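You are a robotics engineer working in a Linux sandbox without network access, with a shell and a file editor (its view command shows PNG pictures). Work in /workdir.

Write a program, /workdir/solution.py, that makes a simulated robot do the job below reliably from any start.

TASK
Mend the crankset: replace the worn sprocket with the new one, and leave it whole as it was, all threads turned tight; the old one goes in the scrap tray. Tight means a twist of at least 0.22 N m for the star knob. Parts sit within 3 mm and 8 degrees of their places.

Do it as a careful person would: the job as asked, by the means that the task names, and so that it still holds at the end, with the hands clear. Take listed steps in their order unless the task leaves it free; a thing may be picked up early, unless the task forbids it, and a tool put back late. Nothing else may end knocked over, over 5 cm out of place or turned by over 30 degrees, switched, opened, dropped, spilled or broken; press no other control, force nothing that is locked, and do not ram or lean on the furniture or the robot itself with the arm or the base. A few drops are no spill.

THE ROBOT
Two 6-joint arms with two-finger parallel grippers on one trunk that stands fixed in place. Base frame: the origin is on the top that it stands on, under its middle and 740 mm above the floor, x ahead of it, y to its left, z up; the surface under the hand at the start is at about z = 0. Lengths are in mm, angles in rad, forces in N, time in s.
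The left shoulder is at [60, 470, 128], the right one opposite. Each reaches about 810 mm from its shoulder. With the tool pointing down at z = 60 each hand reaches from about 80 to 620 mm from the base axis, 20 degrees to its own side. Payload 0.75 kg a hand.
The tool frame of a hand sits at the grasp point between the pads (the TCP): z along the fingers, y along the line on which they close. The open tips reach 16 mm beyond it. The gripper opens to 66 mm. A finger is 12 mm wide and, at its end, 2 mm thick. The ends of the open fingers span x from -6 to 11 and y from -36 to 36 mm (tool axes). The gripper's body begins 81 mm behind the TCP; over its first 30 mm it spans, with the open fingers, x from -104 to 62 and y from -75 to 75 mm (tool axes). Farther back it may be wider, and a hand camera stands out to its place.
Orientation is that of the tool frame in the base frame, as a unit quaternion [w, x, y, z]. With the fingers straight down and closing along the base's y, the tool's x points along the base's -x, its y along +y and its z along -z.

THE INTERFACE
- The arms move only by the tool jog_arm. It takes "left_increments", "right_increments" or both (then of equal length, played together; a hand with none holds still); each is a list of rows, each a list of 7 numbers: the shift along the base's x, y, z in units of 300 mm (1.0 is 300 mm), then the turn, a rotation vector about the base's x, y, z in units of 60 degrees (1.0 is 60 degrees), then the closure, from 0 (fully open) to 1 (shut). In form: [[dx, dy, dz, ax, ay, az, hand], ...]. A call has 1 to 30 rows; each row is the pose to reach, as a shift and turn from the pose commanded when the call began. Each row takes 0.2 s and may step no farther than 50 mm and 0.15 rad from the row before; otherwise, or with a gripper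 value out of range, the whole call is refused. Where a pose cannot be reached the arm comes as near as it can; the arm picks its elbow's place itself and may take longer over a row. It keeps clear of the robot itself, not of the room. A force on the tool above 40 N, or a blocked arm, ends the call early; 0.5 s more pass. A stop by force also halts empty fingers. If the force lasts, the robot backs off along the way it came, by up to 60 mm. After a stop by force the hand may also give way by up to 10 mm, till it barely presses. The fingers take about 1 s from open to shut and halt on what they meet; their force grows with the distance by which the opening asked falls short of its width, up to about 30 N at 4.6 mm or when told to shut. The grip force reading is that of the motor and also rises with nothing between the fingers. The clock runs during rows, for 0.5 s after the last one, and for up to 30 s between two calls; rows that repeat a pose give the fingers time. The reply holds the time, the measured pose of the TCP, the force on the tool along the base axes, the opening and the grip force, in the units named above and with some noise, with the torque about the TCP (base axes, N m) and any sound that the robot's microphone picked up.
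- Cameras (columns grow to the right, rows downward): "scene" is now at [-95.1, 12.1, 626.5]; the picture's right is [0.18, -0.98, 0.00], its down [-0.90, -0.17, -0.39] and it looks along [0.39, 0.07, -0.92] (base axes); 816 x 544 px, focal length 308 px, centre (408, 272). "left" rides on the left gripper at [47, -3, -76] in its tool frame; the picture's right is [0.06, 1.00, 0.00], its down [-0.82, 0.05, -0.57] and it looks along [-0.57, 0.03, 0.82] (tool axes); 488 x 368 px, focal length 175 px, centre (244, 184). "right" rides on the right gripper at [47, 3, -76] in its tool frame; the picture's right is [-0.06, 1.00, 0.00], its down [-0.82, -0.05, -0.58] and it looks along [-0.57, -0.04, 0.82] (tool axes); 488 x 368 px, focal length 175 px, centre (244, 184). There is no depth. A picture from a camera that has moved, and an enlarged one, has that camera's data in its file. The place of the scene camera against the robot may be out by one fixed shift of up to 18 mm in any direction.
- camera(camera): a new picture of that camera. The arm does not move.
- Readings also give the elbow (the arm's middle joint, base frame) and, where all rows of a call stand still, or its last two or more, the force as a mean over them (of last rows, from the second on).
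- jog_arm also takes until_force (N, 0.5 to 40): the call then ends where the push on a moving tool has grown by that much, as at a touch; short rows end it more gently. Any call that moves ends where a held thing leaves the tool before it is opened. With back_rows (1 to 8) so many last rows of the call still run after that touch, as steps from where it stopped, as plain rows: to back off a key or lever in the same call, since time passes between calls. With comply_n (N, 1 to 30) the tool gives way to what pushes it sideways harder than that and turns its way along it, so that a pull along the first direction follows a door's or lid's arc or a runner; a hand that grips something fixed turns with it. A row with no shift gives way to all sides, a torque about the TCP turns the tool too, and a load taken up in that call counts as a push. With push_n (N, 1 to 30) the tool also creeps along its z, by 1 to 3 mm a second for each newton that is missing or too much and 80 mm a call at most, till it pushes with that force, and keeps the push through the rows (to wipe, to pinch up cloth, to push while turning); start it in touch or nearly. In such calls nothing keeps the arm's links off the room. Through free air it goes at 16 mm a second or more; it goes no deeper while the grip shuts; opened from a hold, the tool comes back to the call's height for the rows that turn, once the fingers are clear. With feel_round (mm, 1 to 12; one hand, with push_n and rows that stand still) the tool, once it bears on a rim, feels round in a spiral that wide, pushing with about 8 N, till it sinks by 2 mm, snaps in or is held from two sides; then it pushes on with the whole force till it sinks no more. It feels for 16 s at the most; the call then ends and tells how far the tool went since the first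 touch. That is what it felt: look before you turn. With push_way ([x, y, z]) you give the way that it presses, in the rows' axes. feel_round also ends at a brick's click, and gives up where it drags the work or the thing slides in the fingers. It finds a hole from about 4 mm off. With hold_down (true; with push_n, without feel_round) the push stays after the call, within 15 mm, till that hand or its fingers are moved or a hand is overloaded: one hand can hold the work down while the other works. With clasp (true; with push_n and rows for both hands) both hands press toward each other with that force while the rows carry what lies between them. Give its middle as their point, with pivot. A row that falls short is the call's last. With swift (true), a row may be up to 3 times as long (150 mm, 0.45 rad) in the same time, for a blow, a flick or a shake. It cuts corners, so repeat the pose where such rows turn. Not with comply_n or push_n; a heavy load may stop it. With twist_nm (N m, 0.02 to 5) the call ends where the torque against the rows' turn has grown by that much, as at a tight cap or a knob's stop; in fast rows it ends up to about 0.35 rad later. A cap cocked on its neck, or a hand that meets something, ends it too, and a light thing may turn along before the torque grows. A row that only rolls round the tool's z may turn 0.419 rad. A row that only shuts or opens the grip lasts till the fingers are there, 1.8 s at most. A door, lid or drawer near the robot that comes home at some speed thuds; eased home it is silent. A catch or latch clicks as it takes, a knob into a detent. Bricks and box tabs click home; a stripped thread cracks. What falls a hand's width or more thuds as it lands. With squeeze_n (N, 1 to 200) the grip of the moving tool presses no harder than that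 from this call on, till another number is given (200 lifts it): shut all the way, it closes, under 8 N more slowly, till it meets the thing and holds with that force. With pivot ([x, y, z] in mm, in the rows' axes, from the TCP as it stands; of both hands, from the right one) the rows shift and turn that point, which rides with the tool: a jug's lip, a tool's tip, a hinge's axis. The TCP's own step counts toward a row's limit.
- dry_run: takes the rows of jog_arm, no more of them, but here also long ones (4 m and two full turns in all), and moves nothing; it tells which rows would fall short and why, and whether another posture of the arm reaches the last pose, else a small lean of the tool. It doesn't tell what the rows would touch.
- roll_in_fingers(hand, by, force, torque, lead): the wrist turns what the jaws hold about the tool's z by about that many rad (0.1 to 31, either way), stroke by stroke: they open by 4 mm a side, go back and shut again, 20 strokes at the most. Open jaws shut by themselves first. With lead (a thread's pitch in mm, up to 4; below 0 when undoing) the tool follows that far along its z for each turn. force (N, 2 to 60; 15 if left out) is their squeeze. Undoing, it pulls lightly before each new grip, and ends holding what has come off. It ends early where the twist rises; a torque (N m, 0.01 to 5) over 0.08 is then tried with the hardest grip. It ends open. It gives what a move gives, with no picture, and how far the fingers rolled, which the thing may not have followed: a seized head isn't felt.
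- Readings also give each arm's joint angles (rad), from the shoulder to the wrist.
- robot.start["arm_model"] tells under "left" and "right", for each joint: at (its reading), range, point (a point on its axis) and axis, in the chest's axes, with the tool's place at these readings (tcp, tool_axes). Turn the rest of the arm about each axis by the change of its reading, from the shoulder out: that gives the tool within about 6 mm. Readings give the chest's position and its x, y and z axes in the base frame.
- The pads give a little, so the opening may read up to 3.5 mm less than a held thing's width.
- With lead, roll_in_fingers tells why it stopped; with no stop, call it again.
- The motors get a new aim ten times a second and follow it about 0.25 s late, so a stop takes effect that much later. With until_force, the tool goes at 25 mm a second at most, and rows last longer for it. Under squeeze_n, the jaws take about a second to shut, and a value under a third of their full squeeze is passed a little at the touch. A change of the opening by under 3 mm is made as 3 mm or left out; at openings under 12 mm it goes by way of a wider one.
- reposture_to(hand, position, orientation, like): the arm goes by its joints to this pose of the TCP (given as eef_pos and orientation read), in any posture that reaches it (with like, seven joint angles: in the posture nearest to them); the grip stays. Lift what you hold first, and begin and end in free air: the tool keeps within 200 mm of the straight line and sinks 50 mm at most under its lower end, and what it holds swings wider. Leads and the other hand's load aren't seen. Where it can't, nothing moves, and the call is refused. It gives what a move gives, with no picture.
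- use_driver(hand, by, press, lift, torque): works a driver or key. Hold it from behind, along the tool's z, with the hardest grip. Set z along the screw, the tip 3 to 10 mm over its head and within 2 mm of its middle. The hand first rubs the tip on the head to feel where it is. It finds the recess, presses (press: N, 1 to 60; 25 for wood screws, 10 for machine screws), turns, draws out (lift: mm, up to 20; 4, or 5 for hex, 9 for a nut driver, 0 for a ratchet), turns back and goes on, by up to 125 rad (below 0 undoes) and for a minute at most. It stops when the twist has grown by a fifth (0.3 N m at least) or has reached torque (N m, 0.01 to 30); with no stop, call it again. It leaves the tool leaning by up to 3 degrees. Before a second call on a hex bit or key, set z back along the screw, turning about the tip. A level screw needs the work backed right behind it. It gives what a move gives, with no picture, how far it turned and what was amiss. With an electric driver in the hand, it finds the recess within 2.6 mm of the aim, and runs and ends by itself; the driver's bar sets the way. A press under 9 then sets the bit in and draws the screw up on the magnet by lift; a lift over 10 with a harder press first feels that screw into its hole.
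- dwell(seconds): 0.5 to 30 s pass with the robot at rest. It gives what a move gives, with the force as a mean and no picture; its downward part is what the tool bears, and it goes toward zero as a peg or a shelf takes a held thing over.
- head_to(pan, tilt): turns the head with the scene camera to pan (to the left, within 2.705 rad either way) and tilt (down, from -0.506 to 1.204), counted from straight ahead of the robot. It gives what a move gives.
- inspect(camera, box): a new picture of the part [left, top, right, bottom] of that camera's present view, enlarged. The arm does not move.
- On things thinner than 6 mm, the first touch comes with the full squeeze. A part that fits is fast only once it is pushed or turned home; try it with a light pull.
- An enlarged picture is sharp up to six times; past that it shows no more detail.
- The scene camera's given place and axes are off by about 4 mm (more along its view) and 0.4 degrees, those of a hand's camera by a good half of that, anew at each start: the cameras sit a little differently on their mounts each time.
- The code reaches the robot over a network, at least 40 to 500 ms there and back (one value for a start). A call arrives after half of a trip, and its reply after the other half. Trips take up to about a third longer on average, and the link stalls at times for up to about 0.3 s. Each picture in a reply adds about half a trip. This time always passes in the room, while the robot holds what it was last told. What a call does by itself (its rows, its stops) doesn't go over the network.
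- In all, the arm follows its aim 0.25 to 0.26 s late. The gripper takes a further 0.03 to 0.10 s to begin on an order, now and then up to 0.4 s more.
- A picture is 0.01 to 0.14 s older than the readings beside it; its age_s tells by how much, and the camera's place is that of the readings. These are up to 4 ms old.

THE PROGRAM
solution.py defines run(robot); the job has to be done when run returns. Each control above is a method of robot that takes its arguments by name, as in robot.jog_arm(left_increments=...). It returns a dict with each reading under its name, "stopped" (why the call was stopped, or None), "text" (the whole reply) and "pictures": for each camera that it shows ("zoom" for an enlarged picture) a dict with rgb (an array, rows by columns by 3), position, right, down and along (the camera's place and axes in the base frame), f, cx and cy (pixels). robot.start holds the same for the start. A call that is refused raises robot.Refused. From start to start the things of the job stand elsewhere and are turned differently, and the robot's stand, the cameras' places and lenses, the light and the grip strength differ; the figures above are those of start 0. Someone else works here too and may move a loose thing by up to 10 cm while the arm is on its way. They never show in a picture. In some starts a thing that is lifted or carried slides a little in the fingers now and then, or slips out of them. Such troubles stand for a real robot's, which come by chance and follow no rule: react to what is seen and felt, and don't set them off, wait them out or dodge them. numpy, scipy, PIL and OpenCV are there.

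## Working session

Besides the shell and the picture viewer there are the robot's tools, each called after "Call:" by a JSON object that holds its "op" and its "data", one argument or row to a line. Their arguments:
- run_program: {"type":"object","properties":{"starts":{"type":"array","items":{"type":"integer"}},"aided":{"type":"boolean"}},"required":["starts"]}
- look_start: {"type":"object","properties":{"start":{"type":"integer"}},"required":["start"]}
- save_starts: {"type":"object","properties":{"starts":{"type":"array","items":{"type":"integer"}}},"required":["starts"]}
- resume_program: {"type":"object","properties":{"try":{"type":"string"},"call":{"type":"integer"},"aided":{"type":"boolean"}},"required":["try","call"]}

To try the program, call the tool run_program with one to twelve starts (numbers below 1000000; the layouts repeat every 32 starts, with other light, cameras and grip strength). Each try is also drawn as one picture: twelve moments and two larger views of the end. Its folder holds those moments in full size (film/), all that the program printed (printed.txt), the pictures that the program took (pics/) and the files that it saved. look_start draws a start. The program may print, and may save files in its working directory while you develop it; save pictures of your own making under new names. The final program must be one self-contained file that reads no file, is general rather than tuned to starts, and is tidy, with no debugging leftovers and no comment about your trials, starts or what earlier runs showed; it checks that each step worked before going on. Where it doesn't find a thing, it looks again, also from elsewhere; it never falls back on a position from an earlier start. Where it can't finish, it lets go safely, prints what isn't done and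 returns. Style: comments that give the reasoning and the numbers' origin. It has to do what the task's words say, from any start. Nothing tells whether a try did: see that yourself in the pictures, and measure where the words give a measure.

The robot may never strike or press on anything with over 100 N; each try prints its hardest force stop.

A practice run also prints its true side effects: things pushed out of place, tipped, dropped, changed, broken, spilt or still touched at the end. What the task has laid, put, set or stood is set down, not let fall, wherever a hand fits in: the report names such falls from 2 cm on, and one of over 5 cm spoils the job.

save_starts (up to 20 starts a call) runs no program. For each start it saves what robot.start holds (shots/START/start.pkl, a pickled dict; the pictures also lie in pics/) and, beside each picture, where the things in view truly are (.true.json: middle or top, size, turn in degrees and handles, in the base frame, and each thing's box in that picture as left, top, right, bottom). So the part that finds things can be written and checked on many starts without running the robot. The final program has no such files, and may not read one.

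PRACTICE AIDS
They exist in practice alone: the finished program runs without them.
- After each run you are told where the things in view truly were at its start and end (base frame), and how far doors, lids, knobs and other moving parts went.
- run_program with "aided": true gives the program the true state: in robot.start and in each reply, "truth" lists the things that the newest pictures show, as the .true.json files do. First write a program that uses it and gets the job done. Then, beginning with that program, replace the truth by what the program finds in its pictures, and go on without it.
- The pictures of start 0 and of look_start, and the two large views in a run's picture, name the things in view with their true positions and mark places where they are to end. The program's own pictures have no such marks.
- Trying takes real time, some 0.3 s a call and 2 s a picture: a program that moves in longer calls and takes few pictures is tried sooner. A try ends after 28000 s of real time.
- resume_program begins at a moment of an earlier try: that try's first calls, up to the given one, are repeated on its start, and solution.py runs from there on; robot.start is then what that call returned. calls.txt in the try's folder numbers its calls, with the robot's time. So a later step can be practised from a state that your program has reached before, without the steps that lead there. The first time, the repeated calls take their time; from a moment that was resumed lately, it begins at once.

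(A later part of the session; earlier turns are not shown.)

```bash
cd /workdir && cat src/5_job.py
```

```text
# --------------------------------------------------------------------------------- job

STROKE = 2 * np.pi / 3      # one turn of the wrist on the knob: two of its six lobes
GOOD = 0.6                  # share of matching edge points from which a fit is believed


def around(T, radius, top):
    """Points round a thing, to frame it in a picture."""
    return apply(T, np.vstack([ring(radius, z, 12)[:, :3] for z in (0, top)]))


class Job:
    def __init__(self, robot):
        self.robot = robot
        self.parts = make_parts()
        self.knob, self.crank, self.spacer, self.worn, self.new, self.tray = self.parts
        self.arms = [Arm(robot, side) for side in ("left", "right")]
        self.main = self.helper = None      # the arm at the crankset, and the other one
        self.stand = None                   # the stand's pose
        self.scene = None                   # the latest picture of the scene camera
        self.scene_shift = np.zeros(3)      # of that camera against the main arm
        self.bare = None
        self.card = np.zeros(GRID.shape[:2], bool)
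        self.to_do = ["take the worn sprocket off", "fit the new sprocket", "put the spacer back",
                      "put the crank back", "screw the star knob tight",
                      "put the worn sprocket in the scrap tray"]

    def stack(self):
        return [part for part in self.parts if part.place == "shaft"]

    def seated(self, part):
        part.place, part.pose = "shaft", self.stand @ pose([0, 0, part.seat])

    # -------------------------------------------------------------- finding things

    def look_at_scene(self, points=None):
        if points is None:
            view = self.scene = View(self.robot.camera(camera="scene")["pictures"]["scene"])
        else:
            box = self.scene.box_round(points, most=4)
            view = View(self.robot.inspect(camera="scene", box=box)["pictures"]["zoom"])
        view.pose[:3, 3] += self.scene_shift
        dev_look(None, view)  #DEV
        return view

    def find_crankset(self):
        """A red knob over a rusty disc, with an orange handle 100 mm off, that fits the outline."""
        stack = [self.worn, self.spacer, self.crank, self.knob]

        def outline(eye):
            crank, knob = [part.outline(eye - [0, 0, part.seat]) + [0, 0, part.seat, 0, 0, 0]
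                           for part in (self.crank, self.knob)]
            return np.vstack([stand_outline(stack)(eye), crank[crank[:, 0] > 30], knob[::2]])
        for pan in (0.0, 0.4, -0.4):
            self.robot.head_to(pan=pan, tilt=1.2)
            scene = self.look_at_scene()
            knobs, handles, discs = [TopView(scene, part.seat + part.colour[2][2]).patches(*part.colour[:2])
                                     for part in (self.knob, self.crank, self.worn)]
            trios = [(norm(k - d) + abs(norm(h - d) - 100), *(k + d) / 2, *(h - d))
                     for k in knobs for h in handles for d in discs]
            for _, x, y, dx, dy in sorted(trios)[:2]:
                guess = pose([x, y, 0], yaw=np.arctan2(dy, dx))
                view = self.look_at_scene(around(guess, 100, 130))
                T = search(view, outline, [guess @ pose(yaw=a) for a in np.linspace(-0.3, 0.3, 15)], 30)
                T, quality = refine([view], outline, T, [20, 20, 20, 0.003, 0.003, 0.1])
                note("crankset", T[:3, 3], np.degrees(yaw_of(T)), quality)  #DEV
                if quality > GOOD:
                    self.scene_shift[2] -= T[2, 3]
                    self.stand = pose([*T[:2, 3], 0], yaw=yaw_of(T))
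                    for part in stack:
                        self.seated(part)
                    return
        raise GiveUp("the crankset was not found")

    def spot(self, part, view, enlarge):
        """Look for a part on the bench: by its colour, then by its outline in an enlargement."""
        colour, radius, patch = part.colour
        if part is self.tray:
            found = TopView(view, patch[2]).red_rectangle((158, 168))    # its walls add to its size
            part.pose = part.pose if found is None else found
            return found is not None
        for x, y in TopView(view, patch[2]).patches(colour, radius, ~self.card):
            turns = np.arange(0, part.period, 0.1 if part in (self.knob, self.spacer) else 0.05)
            guesses = [pose([x, y, 0], yaw=a) @ pose([-patch[0], 0, 0]) for a in turns]
            if any(other is not part and other.colour[0] == colour and other.place in ("bench", "shaft")
                   and other.pose is not None and norm(apply(other.pose, other.colour[2])[:2] - [x, y]) < 15
                   for other in self.parts):
                continue
            close = enlarge(around(pose([x, y, 0]), radius + patch[0] + 25, 30))
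            T = search(close, part.outline, guesses, 20)
            T, quality = refine([close], part.outline, T, [20, 20, 5, 0.01, 0.01, 0.1], at_height(T, 0))
            note("spot", part.name, T[:3, 3], np.degrees(yaw_of(T)).round(), round(quality, 2))  #DEV
            if quality > GOOD and abs(T[2, 3]) < 15:
                part.place, part.pose = "bench", pose([*T[:2, 3], 0], yaw=yaw_of(T))
                return True
        return False

    def still_there(self, part, view):
        colour, radius, patch = part.colour
        x, y, z = apply(part.pose, patch)
        return any(norm(found - [x, y]) < 15 for found in TopView(view, z).patches(colour, radius, ~self.card))

    def survey(self):
        """With the arms out of the way, note the bare bench and any part that has been moved."""
        for arm in self.arms:
            self.withdraw(arm)
        scene = self.look_at_scene()
        for part in self.parts:
            if part.place == "bench" and (part.pose is None or not self.still_there(part, scene)):
                self.spot(part, scene, self.look_at_scene)
        if self.new.pose is not None and not self.card.any():       # its steel and the stand's may gleam as white as the card
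            steel = (norm(GRID - self.stand[:2, 3], axis=2) < 100) | (norm(GRID - self.new.pose[:2, 3], axis=2) < 65)
            self.card = TopView(scene, 0).white_sheets(steel)
        self.bare = TopView(scene, 0, blur=1.5).bare()

    def find(self, part):
        """Find a part anew: with the scene camera, then with the hand's from several places."""
        part.place, part.pose = "bench", None
        self.survey()
        for pan in (0.5, -0.5, 0.0):
            if part.pose is None or pan == 0.0:
                self.robot.head_to(pan=pan, tilt=1.2)
            if part.pose is None:
                self.spot(part, self.look_at_scene(), self.look_at_scene)
        arm = self.main
        for yaw in np.arange(6) * np.pi / 3:
            H = self.stand @ downward([0, 0, 230], yaw)
            if part.pose is None and arm.reaches(H[:2, 3], yaw_of(H)):
                arm.open(66)
                self.travel(arm, H)
                self.spot(part, arm.look(), arm.look)
        if part.pose is None:
            raise GiveUp(f"the {part.name} was not found upright on the bench")

    def locate(self, arm, part):
        """Measure a part on the bench from close above, where the arm's own error cancels."""
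        view = arm.look(apply(part.pose, np.vstack([part.hull() + d for d in ring(20, 0, 4)[:, :3]])))
        turns = np.arange(-0.5, 0.5, 0.05 if part in (self.knob, self.spacer) else 0.03) * min(part.period, np.pi / 2)
        if part is self.crank:
            turns = np.linspace(-0.2, 0.2, 15)
        T = search(view, part.outline, [part.pose @ pose(yaw=a) for a in turns], 20)
        T, quality = refine([view], part.outline, T, [20, 20, 3, 0.015, 0.015, 0.1], at_height(T, part.pose[2, 3]))
        note("  locate", part.name, T[:3, 3], dev_err(T, part.pose), round(quality, 2), dev_true(part))  #DEV
        if quality > GOOD:
            part.pose = T
        return quality > GOOD

    def measure_grip(self, arm):
        """Measure how the part sits in the fingers, for it may have slid."""
        part, guess = arm.part, arm.held()
        view = arm.look(apply(guess, np.vstack([part.hull() + d for d in ring(8, 0, 4)[:, :3]])))
        turns = [0] if part is not self.crank else np.linspace(-0.24, 0.24, 13)
        T = search(view, part.outline, [arm.hand() @ pose(axes=rotation([0, a, 0])) @ arm.in_hand for a in turns], 5)
        lean = 0.01 if part in (self.knob, self.spacer) else 0.1
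        T, quality = refine([view], part.outline, T, [3, 3, 3, lean, lean, 0.1], guess, pivot=part.grip * [1, 1, 0.6])
        note("  grip", part.name, dev_err(T, guess), (inv(arm.hand()) @ T)[:3, 3], round(quality, 2), arm.gap, dev_true(part))  #DEV
        if quality > GOOD:
            arm.in_hand = inv(arm.hand()) @ T
        return quality > GOOD

    def sight_stand(self, arm):
        """Trim away what error the arm has here, by the stand as it now shows."""
        view = arm.look(apply(self.stand, rectangle(58, 78, 8, 2, 0)[:, :3]))
        if arm.part:
            for x, y, r, bottom, top in arm.part.body:
                view.cover(around(arm.held() @ pose([x, y, bottom]), r + 1.5, top - bottom))
        T, quality = refine([view], stand_outline(self.stack()), self.stand,
                            [1, 1, 1, 0.005, 0.005, 0.005], pivot=(0, 0, 130), reaches=(10, 7, 5, 3, 2, 2))
        note("  stand", dev_err(T @ pose([0, 0, 104]), self.stand @ pose([0, 0, 104])), round(quality, 2))  #DEV
        if quality > GOOD:
            arm.trim = self.stand @ inv(T) @ arm.trim

    def calibrate(self, arm, outline, thing, above, yaw_doubt):
        """Calibrate an arm on a thing from poses round `above`, and give the thing's pose."""
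        arm.open(66)
        self.travel(arm, raised(above, 60))
        arm.find_aim()
        inward = (arm.shoulder - above[:3, 3]) * [1, 1, 0]
        inward *= 30 / norm(inward)
        sightings, guess, seated = [], thing, False
        for shift, yaw in (((0, 0, 60), 0), ((0, 0, 15), 0.7), (inward + [0, 0, 25], -0.7), ((0, 0, 0), 0)):
            arm.move(downward(above[:3, 3] + shift, yaw_of(above) + yaw))
            seated = seated or arm.seat_camera()
            view = arm.look(around(thing, 105, 0))
            turns = [0] if sightings else np.linspace(-0.15, 0.15, 7)
            T = search(view, outline, [thing @ pose(yaw=a) for a in turns], 15 if sightings else 45)
            T, quality = refine([view], outline, T, [20, 20, 20, 0.1, 0.1, 0.1], reaches=(10, 8, 6, 4, 3, 2, 2))
            note("sighting", round(quality, 2))  #DEV
            if quality > GOOD:
                sightings.append((arm.q, inv(view.pose) @ T))
                thing = arm.calibrate(sightings, guess, yaw_doubt)
        arm.calibrated = len(sightings) >= 2
        return thing

    # -------------------------------------------------------------------- planning

    def room(self, without=None, planned=()):
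        """The obstacles, but for one part, and with parts at `planned` poses as well."""
        # The trunk is a pole that leans backward from its foot; the arms stand on feet of their own.
        cylinders = [(0, 0, 56, 12), (0, 0, 34, 230)] + [(x, 0, 34, 700) for x in (-40, -80, -120, -160)]
        for x, y, _ in (arm.shoulder for arm in self.arms):
            cylinders += [(x, y, 105, 30), (x, y, 65, 200), (x - 140, y, 60, 90)]
        bodies = [(self.stand, [(x, y, 30, 0, 11) for x in (-28, 0, 28) for y in (-48, -16, 16, 48)]),
                  (self.stand, [(0, 0, 48, 0, 36), (0, 0, 9, 0, STUD_TOP)])]
        bodies += [(part.pose, part.body) for part in self.parts
                   if part is not without and part.place != "hand" and part.pose is not None]
        bodies += [(T, part.body) for part, T in planned]
        for T, body in bodies:
            for x, y, r, _, top in body:
                x, y, top = apply(T, (x, y, top))
                cylinders.append((x, y, r, top))
        return Room(cylinders, self.card)

    def travel(self, arm, goal):
        """Go up, across and down to a hand pose, as low as keeps clear of everything."""
        start, room, shape = arm.hand(), self.room(), arm.shape()

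        def clearance(poses, z):
            return room.clearance(shape, np.array([H[:2, 3] for H in poses]),
                                  np.array([yaw_of(H) for H in poses]), z - 5).min()
        # An end may lie close to the card or the pole; the way need not be clearer than that.
        enough = min(12, clearance([start, goal], 200) - 4)
        lowest, ways = max(start[2, 3], goal[2, 3]), []
        for z in np.arange(lowest, max(lowest, 325) + 1, 12):
            for via in ([], [self.stand @ downward((0, 0, 0), 0)] if arm is self.main else [arm.rest]):
                corners = [at_height(H, z) for H in [start, *via, goal]]
                if z == lowest or all(arm.reaches(H[:2, 3], z=z - 30) for H in corners):
                    poses = [H for a, b in zip(corners, corners[1:]) for H in arm.path(a, b, 12)]
                    ways.append((min(clearance(poses, z), enough), corners))
            if max(way[0] for way in ways) >= enough:
                break
        corners = max(ways, key=lambda way: way[0])[1]
        note("  travel", goal[:3, 3].round(), np.degrees(yaw_of(goal)).round(), "z", corners[0][2, 3].round(), len(corners), round(max(way[0] for way in ways)), round(enough))  #DEV
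        for _ in range(2):
            if arm.move(*corners, goal):
                return
            corners = [raised(arm.hand(), 40), at_height(goal, max(arm.hand()[2, 3] + 40, goal[2, 3]))]
        raise GiveUp(f"the {arm.side} arm's way is blocked")

    def withdraw(self, arm):
        """Take the hand back in front of its shoulder, where it hides nothing."""
        if apart(arm.hand(), arm.rest) > 120 or arm.hand()[2, 3] < 250:
            roll = np.clip(arm.polar(arm.hand())[3], -ROLL_LIMIT, ROLL_LIMIT)
            self.travel(arm, downward(arm.rest[:3, 3], roll))
        if arm.calibrated and not arm.aim_known:
            arm.find_aim()

    def grasp_for(self, arm, part):
        """The hand's pose on a part on the bench. Round parts allow any turn: take the roomiest."""
        place = apply(part.pose, part.grip)
        if part is self.crank:
            yaws = np.array([yaw_of(part.pose)])
        else:
            yaws = yaw_of(part.pose) + np.arange(24) * np.pi / 12
        room = self.room(without=part).clearance(arm.shape(part.width + 20), place[:2], yaws, place[2])
        score = np.minimum(room, 20) - 4 * abs(wrap(yaws - yaw_of(part.pose), part.period))
        score -= 2 * abs(wrap(yaws - yaw_of(arm.hand()))) + 1000 * ~arm.reaches(place, yaws)
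        note("  grasp room", room[score.argmax()].round())  #DEV
        return downward(place, yaws[score.argmax()])

    def parking_spot(self, part):
        """A spot for a part off the shaft. The larger ones that are still to come choose first."""
        planned = []
        for other in (self.worn, self.crank, self.knob, self.spacer):
            if other is part or other.place == "shaft":
                planned.append((other, self.free_spot(self.main, other, other is self.worn, planned)))
        return dict(planned)[part]

    def free_spot(self, arm, part, between=False, planned=()):
        """A pose for the part on bare bench, with room for the hand that holds it square.
        With `between`, both arms should reach it; without, that space is left free."""
        rebuilt = [(other, raised(self.stand, other.seat)) for other in (self.new, self.crank, self.knob)]
        room = self.room(part, [*rebuilt, *planned])
        xy = GRID[::3, ::3].reshape(-1, 2)
        xy = xy[arm.reaches(xy, z=140) & self.bare[cell_of(xy)] & (abs(xy[:, 1]) < abs(arm.shoulder[1]))][:, None]
        yaws = np.arange(12) * np.pi / 6
        load = [(x - part.grip[0], y, r, -part.grip[2]) for x, y, r, _, _ in part.body]
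        gap = room.clearance(arm.shape(part.width + 20) + load, xy, yaws, part.grip[2])
        margin = Room([], ~self.bare).clearance(load, xy, yaws, part.grip[2])
        least = np.minimum(gap, margin + 4)
        score = 4 * np.minimum(least, 12) + np.minimum(least, 28) - 3 * abs(wrap(yaws - yaw_of(self.stand)))
        stretch = norm(xy - arm.shoulder[:2], axis=2)
        score -= 0.1 * norm(xy - self.stand[:2, 3], axis=2) + 0.25 * np.maximum(225 - stretch, 0)
        shared = (self.helper if arm is self.main else self.main).reaches(xy, z=150)
        score += 45 * shared if between else -0.2 * np.maximum(150 - abs(xy[..., 1]), 0)
        score -= 1000 * ~(arm.reaches(xy, yaws + 0.3) & arm.reaches(xy, yaws - 0.3))
        i, j = np.unravel_index(score.argmax(), score.shape)
        note("spot for", part.name, xy[i, 0], np.degrees(yaws[j]).round(), gap[i, j].round(), margin[i, j].round())  #DEV
        if least[i, j] < 2:
            raise GiveUp(f"there is no room on the bench for the {part.name}")
        return pose([*xy[i, 0], 0], yaw=yaws[j]) @ pose([-part.grip[0], 0, 0])

    # -------------------------------------------------------------------- handling

    def grasp(self, arm, part):
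        """Shut the fingers; tell whether they hold something of the part's width."""
        arm.shut()
        note("  shut", part.name, arm.gap, arm.force.round())  #DEV
        if abs(arm.gap + 1 - part.width) > 4:
            return False
        arm.part, arm.in_hand, part.place = part, inv(arm.hand()) @ part.pose, "hand"
        arm.in_hand[1, 3] -= apply(arm.in_hand, part.grip)[1]       # the fingers centre it
        return True

    def release(self, arm, place):
        part = arm.part
        part.place, part.pose = place, arm.held()
        arm.move(arm.hand(), free=False)        # ease off first, or the hand springs down
        arm.open(part.width + 16)
        arm.move(raised(arm.hand(), 45), step=10)

    def pick_up(self, arm, part):
        for _ in range(6):
            H = self.grasp_for(arm, part)
            arm.closure = 1 - (part.width + 20) / 66
            self.travel(arm, raised(H, 50))
            if not self.locate(arm, part):
                self.find(part)
                continue
            goal = downward(apply(part.pose, part.grip), yaw_of(part.pose if part is self.crank else H))
            if apart(goal, H) > 15:
                continue
            arm.reach(raised(goal, 28), within=1.5)
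            arm.reach(goal, step=6)
            if self.grasp(arm, part):
                arm.move(raised(arm.hand(), 25), step=6)
                return
            arm.open(part.width + 20)
            arm.move(raised(arm.hand(), 45), step=10)
        raise GiveUp(f"the {part.name} could not be picked up")

    def set_down(self, arm, spot, place="bench"):
        """Lower the held part onto a spot till it bears, and let go."""
        part = arm.part
        self.measure_grip(arm)
        turn = 0 if part is self.crank else yaw_of(arm.held()) - yaw_of(arm.hand())
        H = spot @ pose(yaw=turn) @ inv(arm.in_hand)
        self.travel(arm, raised(H, 45 if place == "tray" else 20))
        arm.reach(raised(H, 6), within=2, step=6)
        arm.lower(raised(H, -6))
        self.release(arm, place)
        part.pose = pose([*part.pose[:2, 3], spot[2, 3]], yaw=yaw_of(part.pose))
        return self.locate(arm, part)

    def take_off(self, part):
        """Draw the topmost part up off the shaft."""
        arm = self.main
        H = self.stand @ downward(part.grip + [0, 0, part.seat], 0)
        for _ in range(3):
            arm.closure = 1 - (part.width + 20) / 66
            self.travel(arm, at_height(H, 160))
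            self.sight_stand(arm)
            arm.reach(raised(H, 25), within=1.5)
            arm.reach(H, within=0.5, step=6)
            if self.grasp(arm, part):
                arm.move(raised(H, STUD_TOP + 12 - part.seat), step=4, free=False)
                return
            arm.open(part.width + 20)
        raise GiveUp(f"the {part.name} could not be gripped on the shaft")

    def over_shaft(self, yaw=0.0):
        """Bring the held part over the stud and measure it there. Give the function from the
        height of its underside to the hand's pose that lines it up with the shaft."""
        arm, part = self.main, self.main.part

        def lined_up(z):
            turn = yaw_of(arm.held()) - yaw_of(arm.hand()) + yaw
            if part is not self.knob:
                turn -= wrap(turn, part.period)
            return self.stand @ pose([0, 0, z], yaw=turn) @ inv(arm.in_hand)
        self.travel(arm, lined_up(STUD_TOP + 22))
        self.measure_grip(arm)
        arm.reach(lined_up(STUD_TOP + 6))
        self.sight_stand(arm)
        self.measure_grip(arm)
        return lined_up

    def wiggle(self, arm, H, size):
        """While pressing, lead the hole once round a circle of `size` mm and rock it about its axis."""
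        hole = arm.in_hand[:3, 3]
        base = arm.joints_for(at_height(H, arm.hand()[2, 3] - 2), arm.q)
        path = []
        for a in np.arange(11) * np.pi / 5:
            rocked = base + np.r_[np.zeros(5), 0.035 * size * np.sin(2.5 * a)]
            path.append(arm.sideways(rocked, apply(H, hole)[:2] + size * np.array([np.cos(a), np.sin(a)]), hole))
        arm.follow(path + [base], free=False)
        note("    wiggle", size, dev_err(arm.hand(), H), arm.force.round())  #DEV

    def put_on(self, part):
        """Slide the held part down the square shaft to its seat."""
        arm = self.main
        for _ in range(4):
            lined_up = self.over_shaft()
            arm.reach(lined_up(STUD_TOP + 3), within=0.5)
            arm.reach(lined_up(SHOULDER + 2.5), within=0.25, step=3)
            seat, sizes = lined_up(part.seat), [0.5, 0.9, 1.3, 1.8, 2.4]
            note("  shoulder at", SHOULDER - part.seat)  #DEV
            while not arm.lower(lined_up(SHOULDER - 7)) and sizes:
                self.wiggle(arm, seat, sizes.pop(0))
            if part is self.crank:
                self.measure_grip(arm)
            if arm.held()[2, 3] < SHOULDER - 3:
                arm.lower(raised(seat, 2), push=6)
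                arm.lower(raised(seat, -3))
                self.measure_grip(arm)
                note("  seated", arm.held()[2, 3] - part.seat)  #DEV
                if arm.held()[2, 3] < part.seat + 3:
                    self.release(arm, "shaft")
                    self.locate(arm, part)
                    return
            arm.move(raised(arm.hand(), STUD_TOP + 12 - arm.held()[2, 3]), step=4, free=False)
        raise GiveUp(f"the {part.name} would not go onto the shaft")

    # ------------------------------------------------------------------------ knob

    def knob_window(self):
        """The middle of the wrist's strokes, turned away from pole and card."""
        middles = np.array([0, 0.25, -0.25, 0.5, -0.5])
        yaws = yaw_of(self.stand) + middles[:, None] + np.linspace(-0.5, 0.5, 9) * STROKE
        xy = self.stand[:2, 3]
        room = self.room(without=self.knob).clearance(self.main.shape(54), xy, yaws, 180)
        return middles[(np.minimum(room, 20) - 1000 * ~self.main.reaches(xy, yaws)).min(1).argmax()]

    def comes_up(self, arm):
        """Pull lightly on the knob. If the thread holds it, go back to where the hand was."""
        aim, z = arm.aim, arm.hand()[2, 3]
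        arm.move(raised(arm.hand(), 4), step=2, free=False)
        note("    pull", (arm.hand()[2, 3] - z).round(1), arm.force.round())  #DEV
        if arm.hand()[2, 3] - z > 2.2:
            return True
        arm.send([aim])
        return False

    def unscrew_knob(self):
        arm, knob = self.main, self.knob
        start = self.knob_window() - STROKE / 2

        def on_knob(strokes):
            return self.stand @ downward(knob.grip + [0, 0, knob.seat + min(strokes * PITCH / 3, 9)], start)
        arm.closure = 1 - 54 / 66
        self.travel(arm, raised(on_knob(0), 45))
        arm.reach(raised(on_knob(0), 28), within=1.5)
        for strokes in range(36):       # the stud's 10 mm allow 24 strokes at the most
            if strokes % 3 == 0:
                arm.reach(on_knob(strokes), within=0.5, step=6)
            arm.shut()
            arm.roll(STROKE)
            note("  undo", strokes, arm.gap, dev_err(arm.hand(), on_knob(strokes))[:5], arm.force.round(), arm.twist)  #DEV
            if strokes >= 14 and self.comes_up(arm):
                knob.pose = pose(arm.hand()[:3, 3] - knob.grip, yaw=self.knob_yaw)
                self.grasp(arm, knob)
                arm.move(raised(arm.hand(), 15), step=4, free=False)
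                return
            arm.open(54)
            arm.roll(-STROKE, 0.38)
        raise GiveUp("the star knob did not come off")

    def screw_on_knob(self):
        arm, knob = self.main, self.knob
        start = self.knob_window() + STROKE / 2
        for _ in range(6):
            lined_up = self.over_shaft(start)
            arm.reach(lined_up(STUD_TOP + 2.5), within=0.25, step=3)
            arm.lower(lined_up(knob.seat))
            base, hole = arm.joints_for(raised(arm.hand(), -2), arm.q), arm.in_hand[:3, 3]
            arm.follow([arm.sideways(base - np.r_[np.zeros(5), a], self.stand[:2, 3], hole)
                        for a in np.linspace(0, STROKE, 17)], free=False)
            note("  started", arm.held()[:3, 3] - self.stand[:3, 3], arm.force.round(), arm.twist)  #DEV
            if not self.comes_up(arm):
                break
            arm.move(raised(arm.hand(), 15), step=4, free=False)
        else:
            raise GiveUp("the star knob's thread did not take")
        z = arm.held()[2, 3]
        self.seated(knob)
        for strokes in range(1, 30):
            arm.open(54)
            arm.roll(wrap(yaw_of(self.stand) + start - yaw_of(arm.hand())), 0.38)
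            H = self.stand @ downward(knob.grip + [0, 0, max(knob.seat, z - strokes * PITCH / 3)], start)
            if strokes % 3 == 1:
                arm.reach(H, within=0.5, step=6)
            arm.shut()
            if strokes < 15:
                arm.roll(-STROKE)
                note("  do up", strokes, arm.gap, dev_err(arm.hand(), H)[:5], arm.force.round(), arm.twist, ((arm.aim - arm.q)[5] * 1e3).round(1))  #DEV
            else:
                for k in range(14):
                    arm.roll(-STROKE / 14, 0.08)
                    note("  tighten", strokes, k, arm.gap, arm.force.round(), arm.twist, ((arm.aim - arm.q)[5] * 1e3).round(1))  #DEV
                    if arm.twist > 0.45:
                        break
            if arm.twist > 0.45:
                arm.open(54)
                arm.move(raised(arm.hand(), 45), step=10)
                return
        raise GiveUp("the star knob did not come tight")

    # -------------------------------------------------------------------- sequence

    def done(self):
        self.to_do.pop(0)

    def work(self):
        self.find_crankset()
        self.main, self.helper = sorted(self.arms, key=lambda arm: norm(arm.shoulder - self.stand[:3, 3]))
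        arm = self.main
        self.survey()
        for part in (self.new, self.tray):
            if part.pose is None:
                self.find(part)
        stand = self.calibrate(arm, stand_outline(self.stack()), self.stand, self.stand @ downward([0, 0, 178], 0), 0.015)
        if not arm.calibrated:
            raise GiveUp("the hand's camera did not find the crankset")
        shift = (stand - self.stand)[:3, 3]
        self.scene_shift += shift
        self.stand = stand
        for part in self.parts:
            part.pose = pose(shift) @ part.pose
        for part in self.stack():
            self.seated(part)
        self.locate(arm, self.knob)
        self.knob_yaw = yaw_of(self.knob.pose)
        for part in (self.knob, self.crank, self.spacer, self.worn):
            self.survey()
            spot = self.parking_spot(part)
            note("== take", part.name)  #DEV
            if part is self.knob:
                self.unscrew_knob()
            else:
                self.take_off(part)
            self.set_down(arm, spot)
        self.done()
        for part in (self.new, self.spacer, self.crank, self.knob):
            note("== fit", part.name)  #DEV
            self.pick_up(arm, part)
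            if part is self.knob:
                self.screw_on_knob()
            else:
                self.put_on(part)
            self.done()
        note("== scrap")  #DEV
        self.survey()
        if not self.helper.reaches(self.worn.pose[:2, 3], z=130):
            spot = self.free_spot(arm, self.worn, between=True)
            self.pick_up(arm, self.worn)
            self.set_down(arm, spot)
            self.survey()
        arm = self.helper
        above = at_height(self.grasp_for(arm, self.worn), 80)
        self.worn.pose = self.calibrate(arm, self.worn.outline, self.worn.pose, above, 0.03)
        self.pick_up(arm, self.worn)
        yaw = yaw_of(arm.hand())
        self.set_down(arm, pose([*self.tray.pose[:2, 3], TRAY_FLOOR], yaw=yaw), "tray")
        self.done()
        self.survey()


def run(robot):
    job = Job(robot)
    try:
        job.work()
    except (GiveUp, Lost) as reason:
        print(f"Stopped: {reason!r}. Not done: {'; '.join(job.to_do)}.")
```

```bash
cd /workdir && cat dev/wrap.py dev/build.sh dev/o.sh dev/ed.py dev/u.py; ls; ls runs 2>/dev/null | tail -20
```

```text
# ---- development wrapper
import pickle, traceback, time
np.set_printoptions(suppress=True, linewidth=170, precision=1)
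LOG = []; TRUTH = {}; NOW = [0]; PICS = [None]
class Logged:
    def __init__(s, r):
        s.r = r; s.start = r.start; s.Refused = r.Refused; s.add('start', {}, r.start)
    def add(s, n, k, r):
        q = {a: b for a, b in r.items() if a != 'pictures'}
        q['pictures'] = {c: {a: (b if a != 'rgb' else cv2.imencode('.png', b)[1]) for a, b in p.items()} for c, p in r.get('pictures', {}).items()}
        LOG.append((n, k, q, {}))
        if q['pictures']: PICS[0] = len(LOG) - 1; TRUTH.clear()
        for t in r.get('truth') or []:
            if 'centre' in t: TRUTH[t['name']] = t
        NOW[0] = r.get('time_s', NOW[0])
        for l in r.get('text', '').splitlines():
            if any(w in l.lower() for w in ('sound', 'thud', 'crack', 'click', 'heard')): note('SOUND', l[:150])
    def __getattr__(s, n):
        f = getattr(s.r, n)
        def g(**k):
            r = f(**k); s.add(n, k, r); return r
        return g
def note(*a):
    with open('out.txt', 'a') as f: print(len(LOG) - 1, *a, file=f)
def dev_err(A, H): return np.r_[A[:3, 3] - H[:3, 3], np.degrees(rotvec(A[:3, :3] @ H[:3, :3].T))].round(1)
def dev_true(part): return ' '.join(f"T{t['centre']},{t['yaw']},{t['tilt']}" for n, t in TRUTH.items() if part.name in n)
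def dev_look(arm, view):
    view.index = len(LOG) - 1
    LOG[-1][3].update(T=view.pose.copy(), open=np.packbits(view.open), fits=[])
    if arm: LOG[-1][3].update(H=arm.hand(), gap=arm.gap, G=arm.in_hand if arm.part else None, part=arm.part and arm.part.name)
def dev_fit(matches, T, good):
    k = 0
    for view, points, *_ in matches:
        if hasattr(view, 'index'): LOG[view.index][3]['fits'].append((T, view.pixels(apply(T, points)), good[k:k + len(points)]))
        k += len(points)
run0 = run
def run(robot):
    t = time.process_time()
    try: run0(Logged(robot))
    except Exception: note(traceback.format_exc()); print(traceback.format_exc()[-400:])
    finally:
        pickle.dump(LOG, open('log.pkl', 'wb')); print('calls', len(LOG), 'time', NOW[0], 'cpu', round(time.process_time() - t))
cd /workdir
if [ "$1" = final ]; then cat src/[1-5]_*.py | grep -v '#DEV' > solution.py; else cat src/[1-5]_*.py dev/wrap.py $1 > solution.py; fi
python3 -c "import ast;ast.parse(open('/workdir/solution.py').read())"; wc -l solution.py
# o.sh RUN_START from to [exclude]
awk -v a=$2 -v b=$3 '($1+0>=a && $1+0<=b)' /workdir/runs/$(printf %03d ${1%_*})_*[a-z]${1#*_}/out.txt | grep -v "${4:-@@}" | sed 's/  */ /g;s/\[ /[/g;s/ \]/]/g;s/\. / /g;s/\.\]/]/g;s/-0 /0 /g;s/\.0,/,/g' | cut -c1-170
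import glob
def sub(old,new,cnt=1):
    hits=[(f,open(f).read()) for f in sorted(glob.glob('/workdir/src/*.py'))]; n=sum(s.count(old) for f,s in hits)
    assert n==cnt or (cnt==0 and n), (n,old[:80])
    for f,s in hits:
        if old in s: open(f,'w').write(s.replace(old,new))
def block(start,end,new):
    hits=[(f,open(f).read()) for f in sorted(glob.glob('/workdir/src/*.py'))]; hits=[h for h in hits if start in h[1]]; assert len(hits)==1 and hits[0][1].count(start)==1,start
    f,s=hits[0]; i=s.index(start); j=s.index(end,i+1) if end else len(s); open(f,'w').write(s[:i]+new+s[j:])
import numpy as np, cv2, json, pickle, sys, glob
sys.path.insert(0,'/workdir/dev')
from mont import mont
np.set_printoptions(suppress=True,linewidth=170,precision=3)
def loadpic(path):
    d=json.load(open(path.replace('.png','.json')))
    d={k:(np.array(v) if isinstance(v,list) else v) for k,v in d.items()}
    d['rgb']=cv2.imread(path)[:,:,::-1].copy(); return d
def rundir(n):
    n=str(n).split('_'); return glob.glob(f'/workdir/runs/{int(n[0]):03d}_'+('*' if len(n)==1 else '*[a-z]'+n[1]))[0]
def loadlog(n):
    L=pickle.load(open(rundir(n)+'/log.pkl','rb'))
    return L
def pic(e):
    p=dict(list(e[2]['pictures'].values())[0]); p['rgb']=cv2.imdecode(p['rgb'],1); return p
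def rect(p,c,z,half,res,gain=1,grid=10):
    n=int(2*half/res); u=(np.arange(n)+.5)*res-half
    X,Y=np.meshgrid(c[0]+u,c[1]-u); P=np.stack([X,Y,0*X+z],-1)-p['position']
    d=P@p['along']; mx=p['cx']+p['f']*(P@p['right'])/d-.5; my=p['cy']+p['f']*(P@p['down'])/d-.5
    im=cv2.remap(p['rgb'][:,:,::-1],mx.astype('f'),my.astype('f'),cv2.INTER_CUBIC)
    im=np.clip(im*float(gain),0,255).astype('uint8')
    if grid:
        for a in np.arange(-(half//grid)*grid,half,grid):
            for b in np.arange(-(half//grid)*grid,half,grid):
                cv2.circle(im,(int((a+half)/res),int((b+half)/res)),2 if a==0 or b==0 else 1,(0,255,0),-1)
    return im
dev
pics
runs
shots
solution.py
src
start0
002_start1
004_start0
005_start0
006_start1
006_start4
006_start5
006_start8
007_start0
007_start1
007_start4
008_start0
008_start1
009_start0
010_start0
011_start0
011_start1
011_start4
011_start8
```

```bash
cd /workdir && bash dev/o.sh 11_4 480 565 | cut -c1-220
```

```text
480 tighten 16 12 40.2 [-2 -2 0] 0.06 -16.2
481 tighten 16 13 40.2 [-2 2 -0] 0.08 -18.0
485 tighten 17 0 40.2 [-1 -4 -3] 0.06 -15.2
486 tighten 17 1 40.2 [-1 0 -12] 0.1 -19.7
487 tighten 17 2 40.5 [-1 1 -1] 0.04 -18.4
488 tighten 17 3 40.5 [-2 -1 -1] 0.03 -15.7
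489 tighten 17 4 40.5 [-3 0 0] 0.01 -15.3
490 tighten 17 5 40.5 [-3 2 -2] -0.03 -18.0
491 tighten 17 6 40.2 [-2 2 -5] 0.04 -15.5
492 tighten 17 7 40.5 [-1 2 -2] 0.08 -14.8
493 tighten 17 8 40.2 [-1 0 -5] 0.05 -14.4
494 tighten 17 9 40.2 [-2 0 -8] 0.08 -16.3
495 tighten 17 10 40.2 [-1 3 -6] 0.07 -19.5
496 tighten 17 11 40.2 [-1 -1 -7] 0.08 -20.7
497 tighten 17 12 40.2 [-1 0 -6] 0.09 -18.0
498 tighten 17 13 40.2 [-2 0 -3] 0.05 -23.3
502 tighten 18 0 40.5 [0 -1 -7] 0.05 -21.2
503 tighten 18 1 40.5 [-2 2 -11] 0.02 -19.3
504 tighten 18 2 40.5 [-1 -4 -4] 0.07 -19.5
505 tighten 18 3 40.5 [0 -2 -2] 0.07 -21.0
506 tighten 18 4 40.5 [-1 -1 -4] 0.07 -22.5
507 tighten 18 5 40.5 [-1 -2 -5] 0.02 -19.0
508 tighten 18 6 40.5 [0 -3 -4] 0.07 -24.4
509 tighten 18 7 40.5 [-2 -2 -4] 0.04 -15.3
510 tighten 18 8 40.5 [0 -3 -4] 0.07 -20.8
511 tighten 18 9 40.5 [0 -3 -4] 0.1 -23.1
512 tighten 18 10 40.5 [-1 -3 -6] 0.08 -19.0
513 tighten 18 11 40.5 [-2 -2 -6] 0.07 -16.1
514 tighten 18 12 40.5 [-2 -3 -3] 0.16 -25.7
515 tighten 18 13 40.5 [-2 -1 -1] 0.32 -37.3
524 reach 5 [-0.5 0 -1.2 0.2 0.1 0.3] [0 2 2]
526 tighten 19 0 40.5 [-4 3 -0] 0.45 -48.4
527 tighten 19 1 40.5 [-3 -2 9] 0.76 -70.1
529 == scrap
529 travel [295 470 315] 127.0 z 315.0 2 12 12
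531 grasp room 65.0
532 travel [247 -50 140] 0.0 z 325.0 2 12 12
538 aim [-2.2 -9.1 0] [[-0.6 1133 -2329.1 -6.6 1167.6 -14.6]
540 seat [-3.3 0.3 2.7] 1.0
541 sighting 0.92
541 calib [0.1 0.2 0.3 -0.2 2.5 -2.1] [-3.3 0.3 2.6] [247 -49.6 -1.5] -0.1 rms 0.06
543 sighting 0.89
543 calib [-0.1 0.3 0.1 -0.3 2 -2.9] [-2.8 0.4 2.5] [248.6 -49 -1.7] 0.7 rms 1.07
545 sighting 0.98
545 calib [0 1 -0.6 -0.6 2.3 -3] [-3.6 0.4 2.4] [251.2 -45.6 -0.9] 0.7 rms 4.41
547 sighting 0.97
547 calib [0 1.2 -0.9 -0.9 1.7 -3] [-5.3 0.2 2.3] [254.2 -41.6 -0.8] 0.6 rms 3.13
547 grasp room 78.0
547 travel [254 -42 71] 1.0 z 118.0 2 12 12
549 locate worn sprocket [254.5 -42.5 -1.3] [0.3 -0.9 -0.5 -0.5 -0.2 0] 0.87 T[255, -45, 11.0],91,0
556 reach 5 [21.4 48.6 48.8 3.7 -2 1.3] [-4 -8 -4]
563 reach 5 [29.2 66 69.2 5.9 -2.8 1.1] [-6 -12 -2]
564 shut worn sprocket 0.0 [-4 -10 -2]
```

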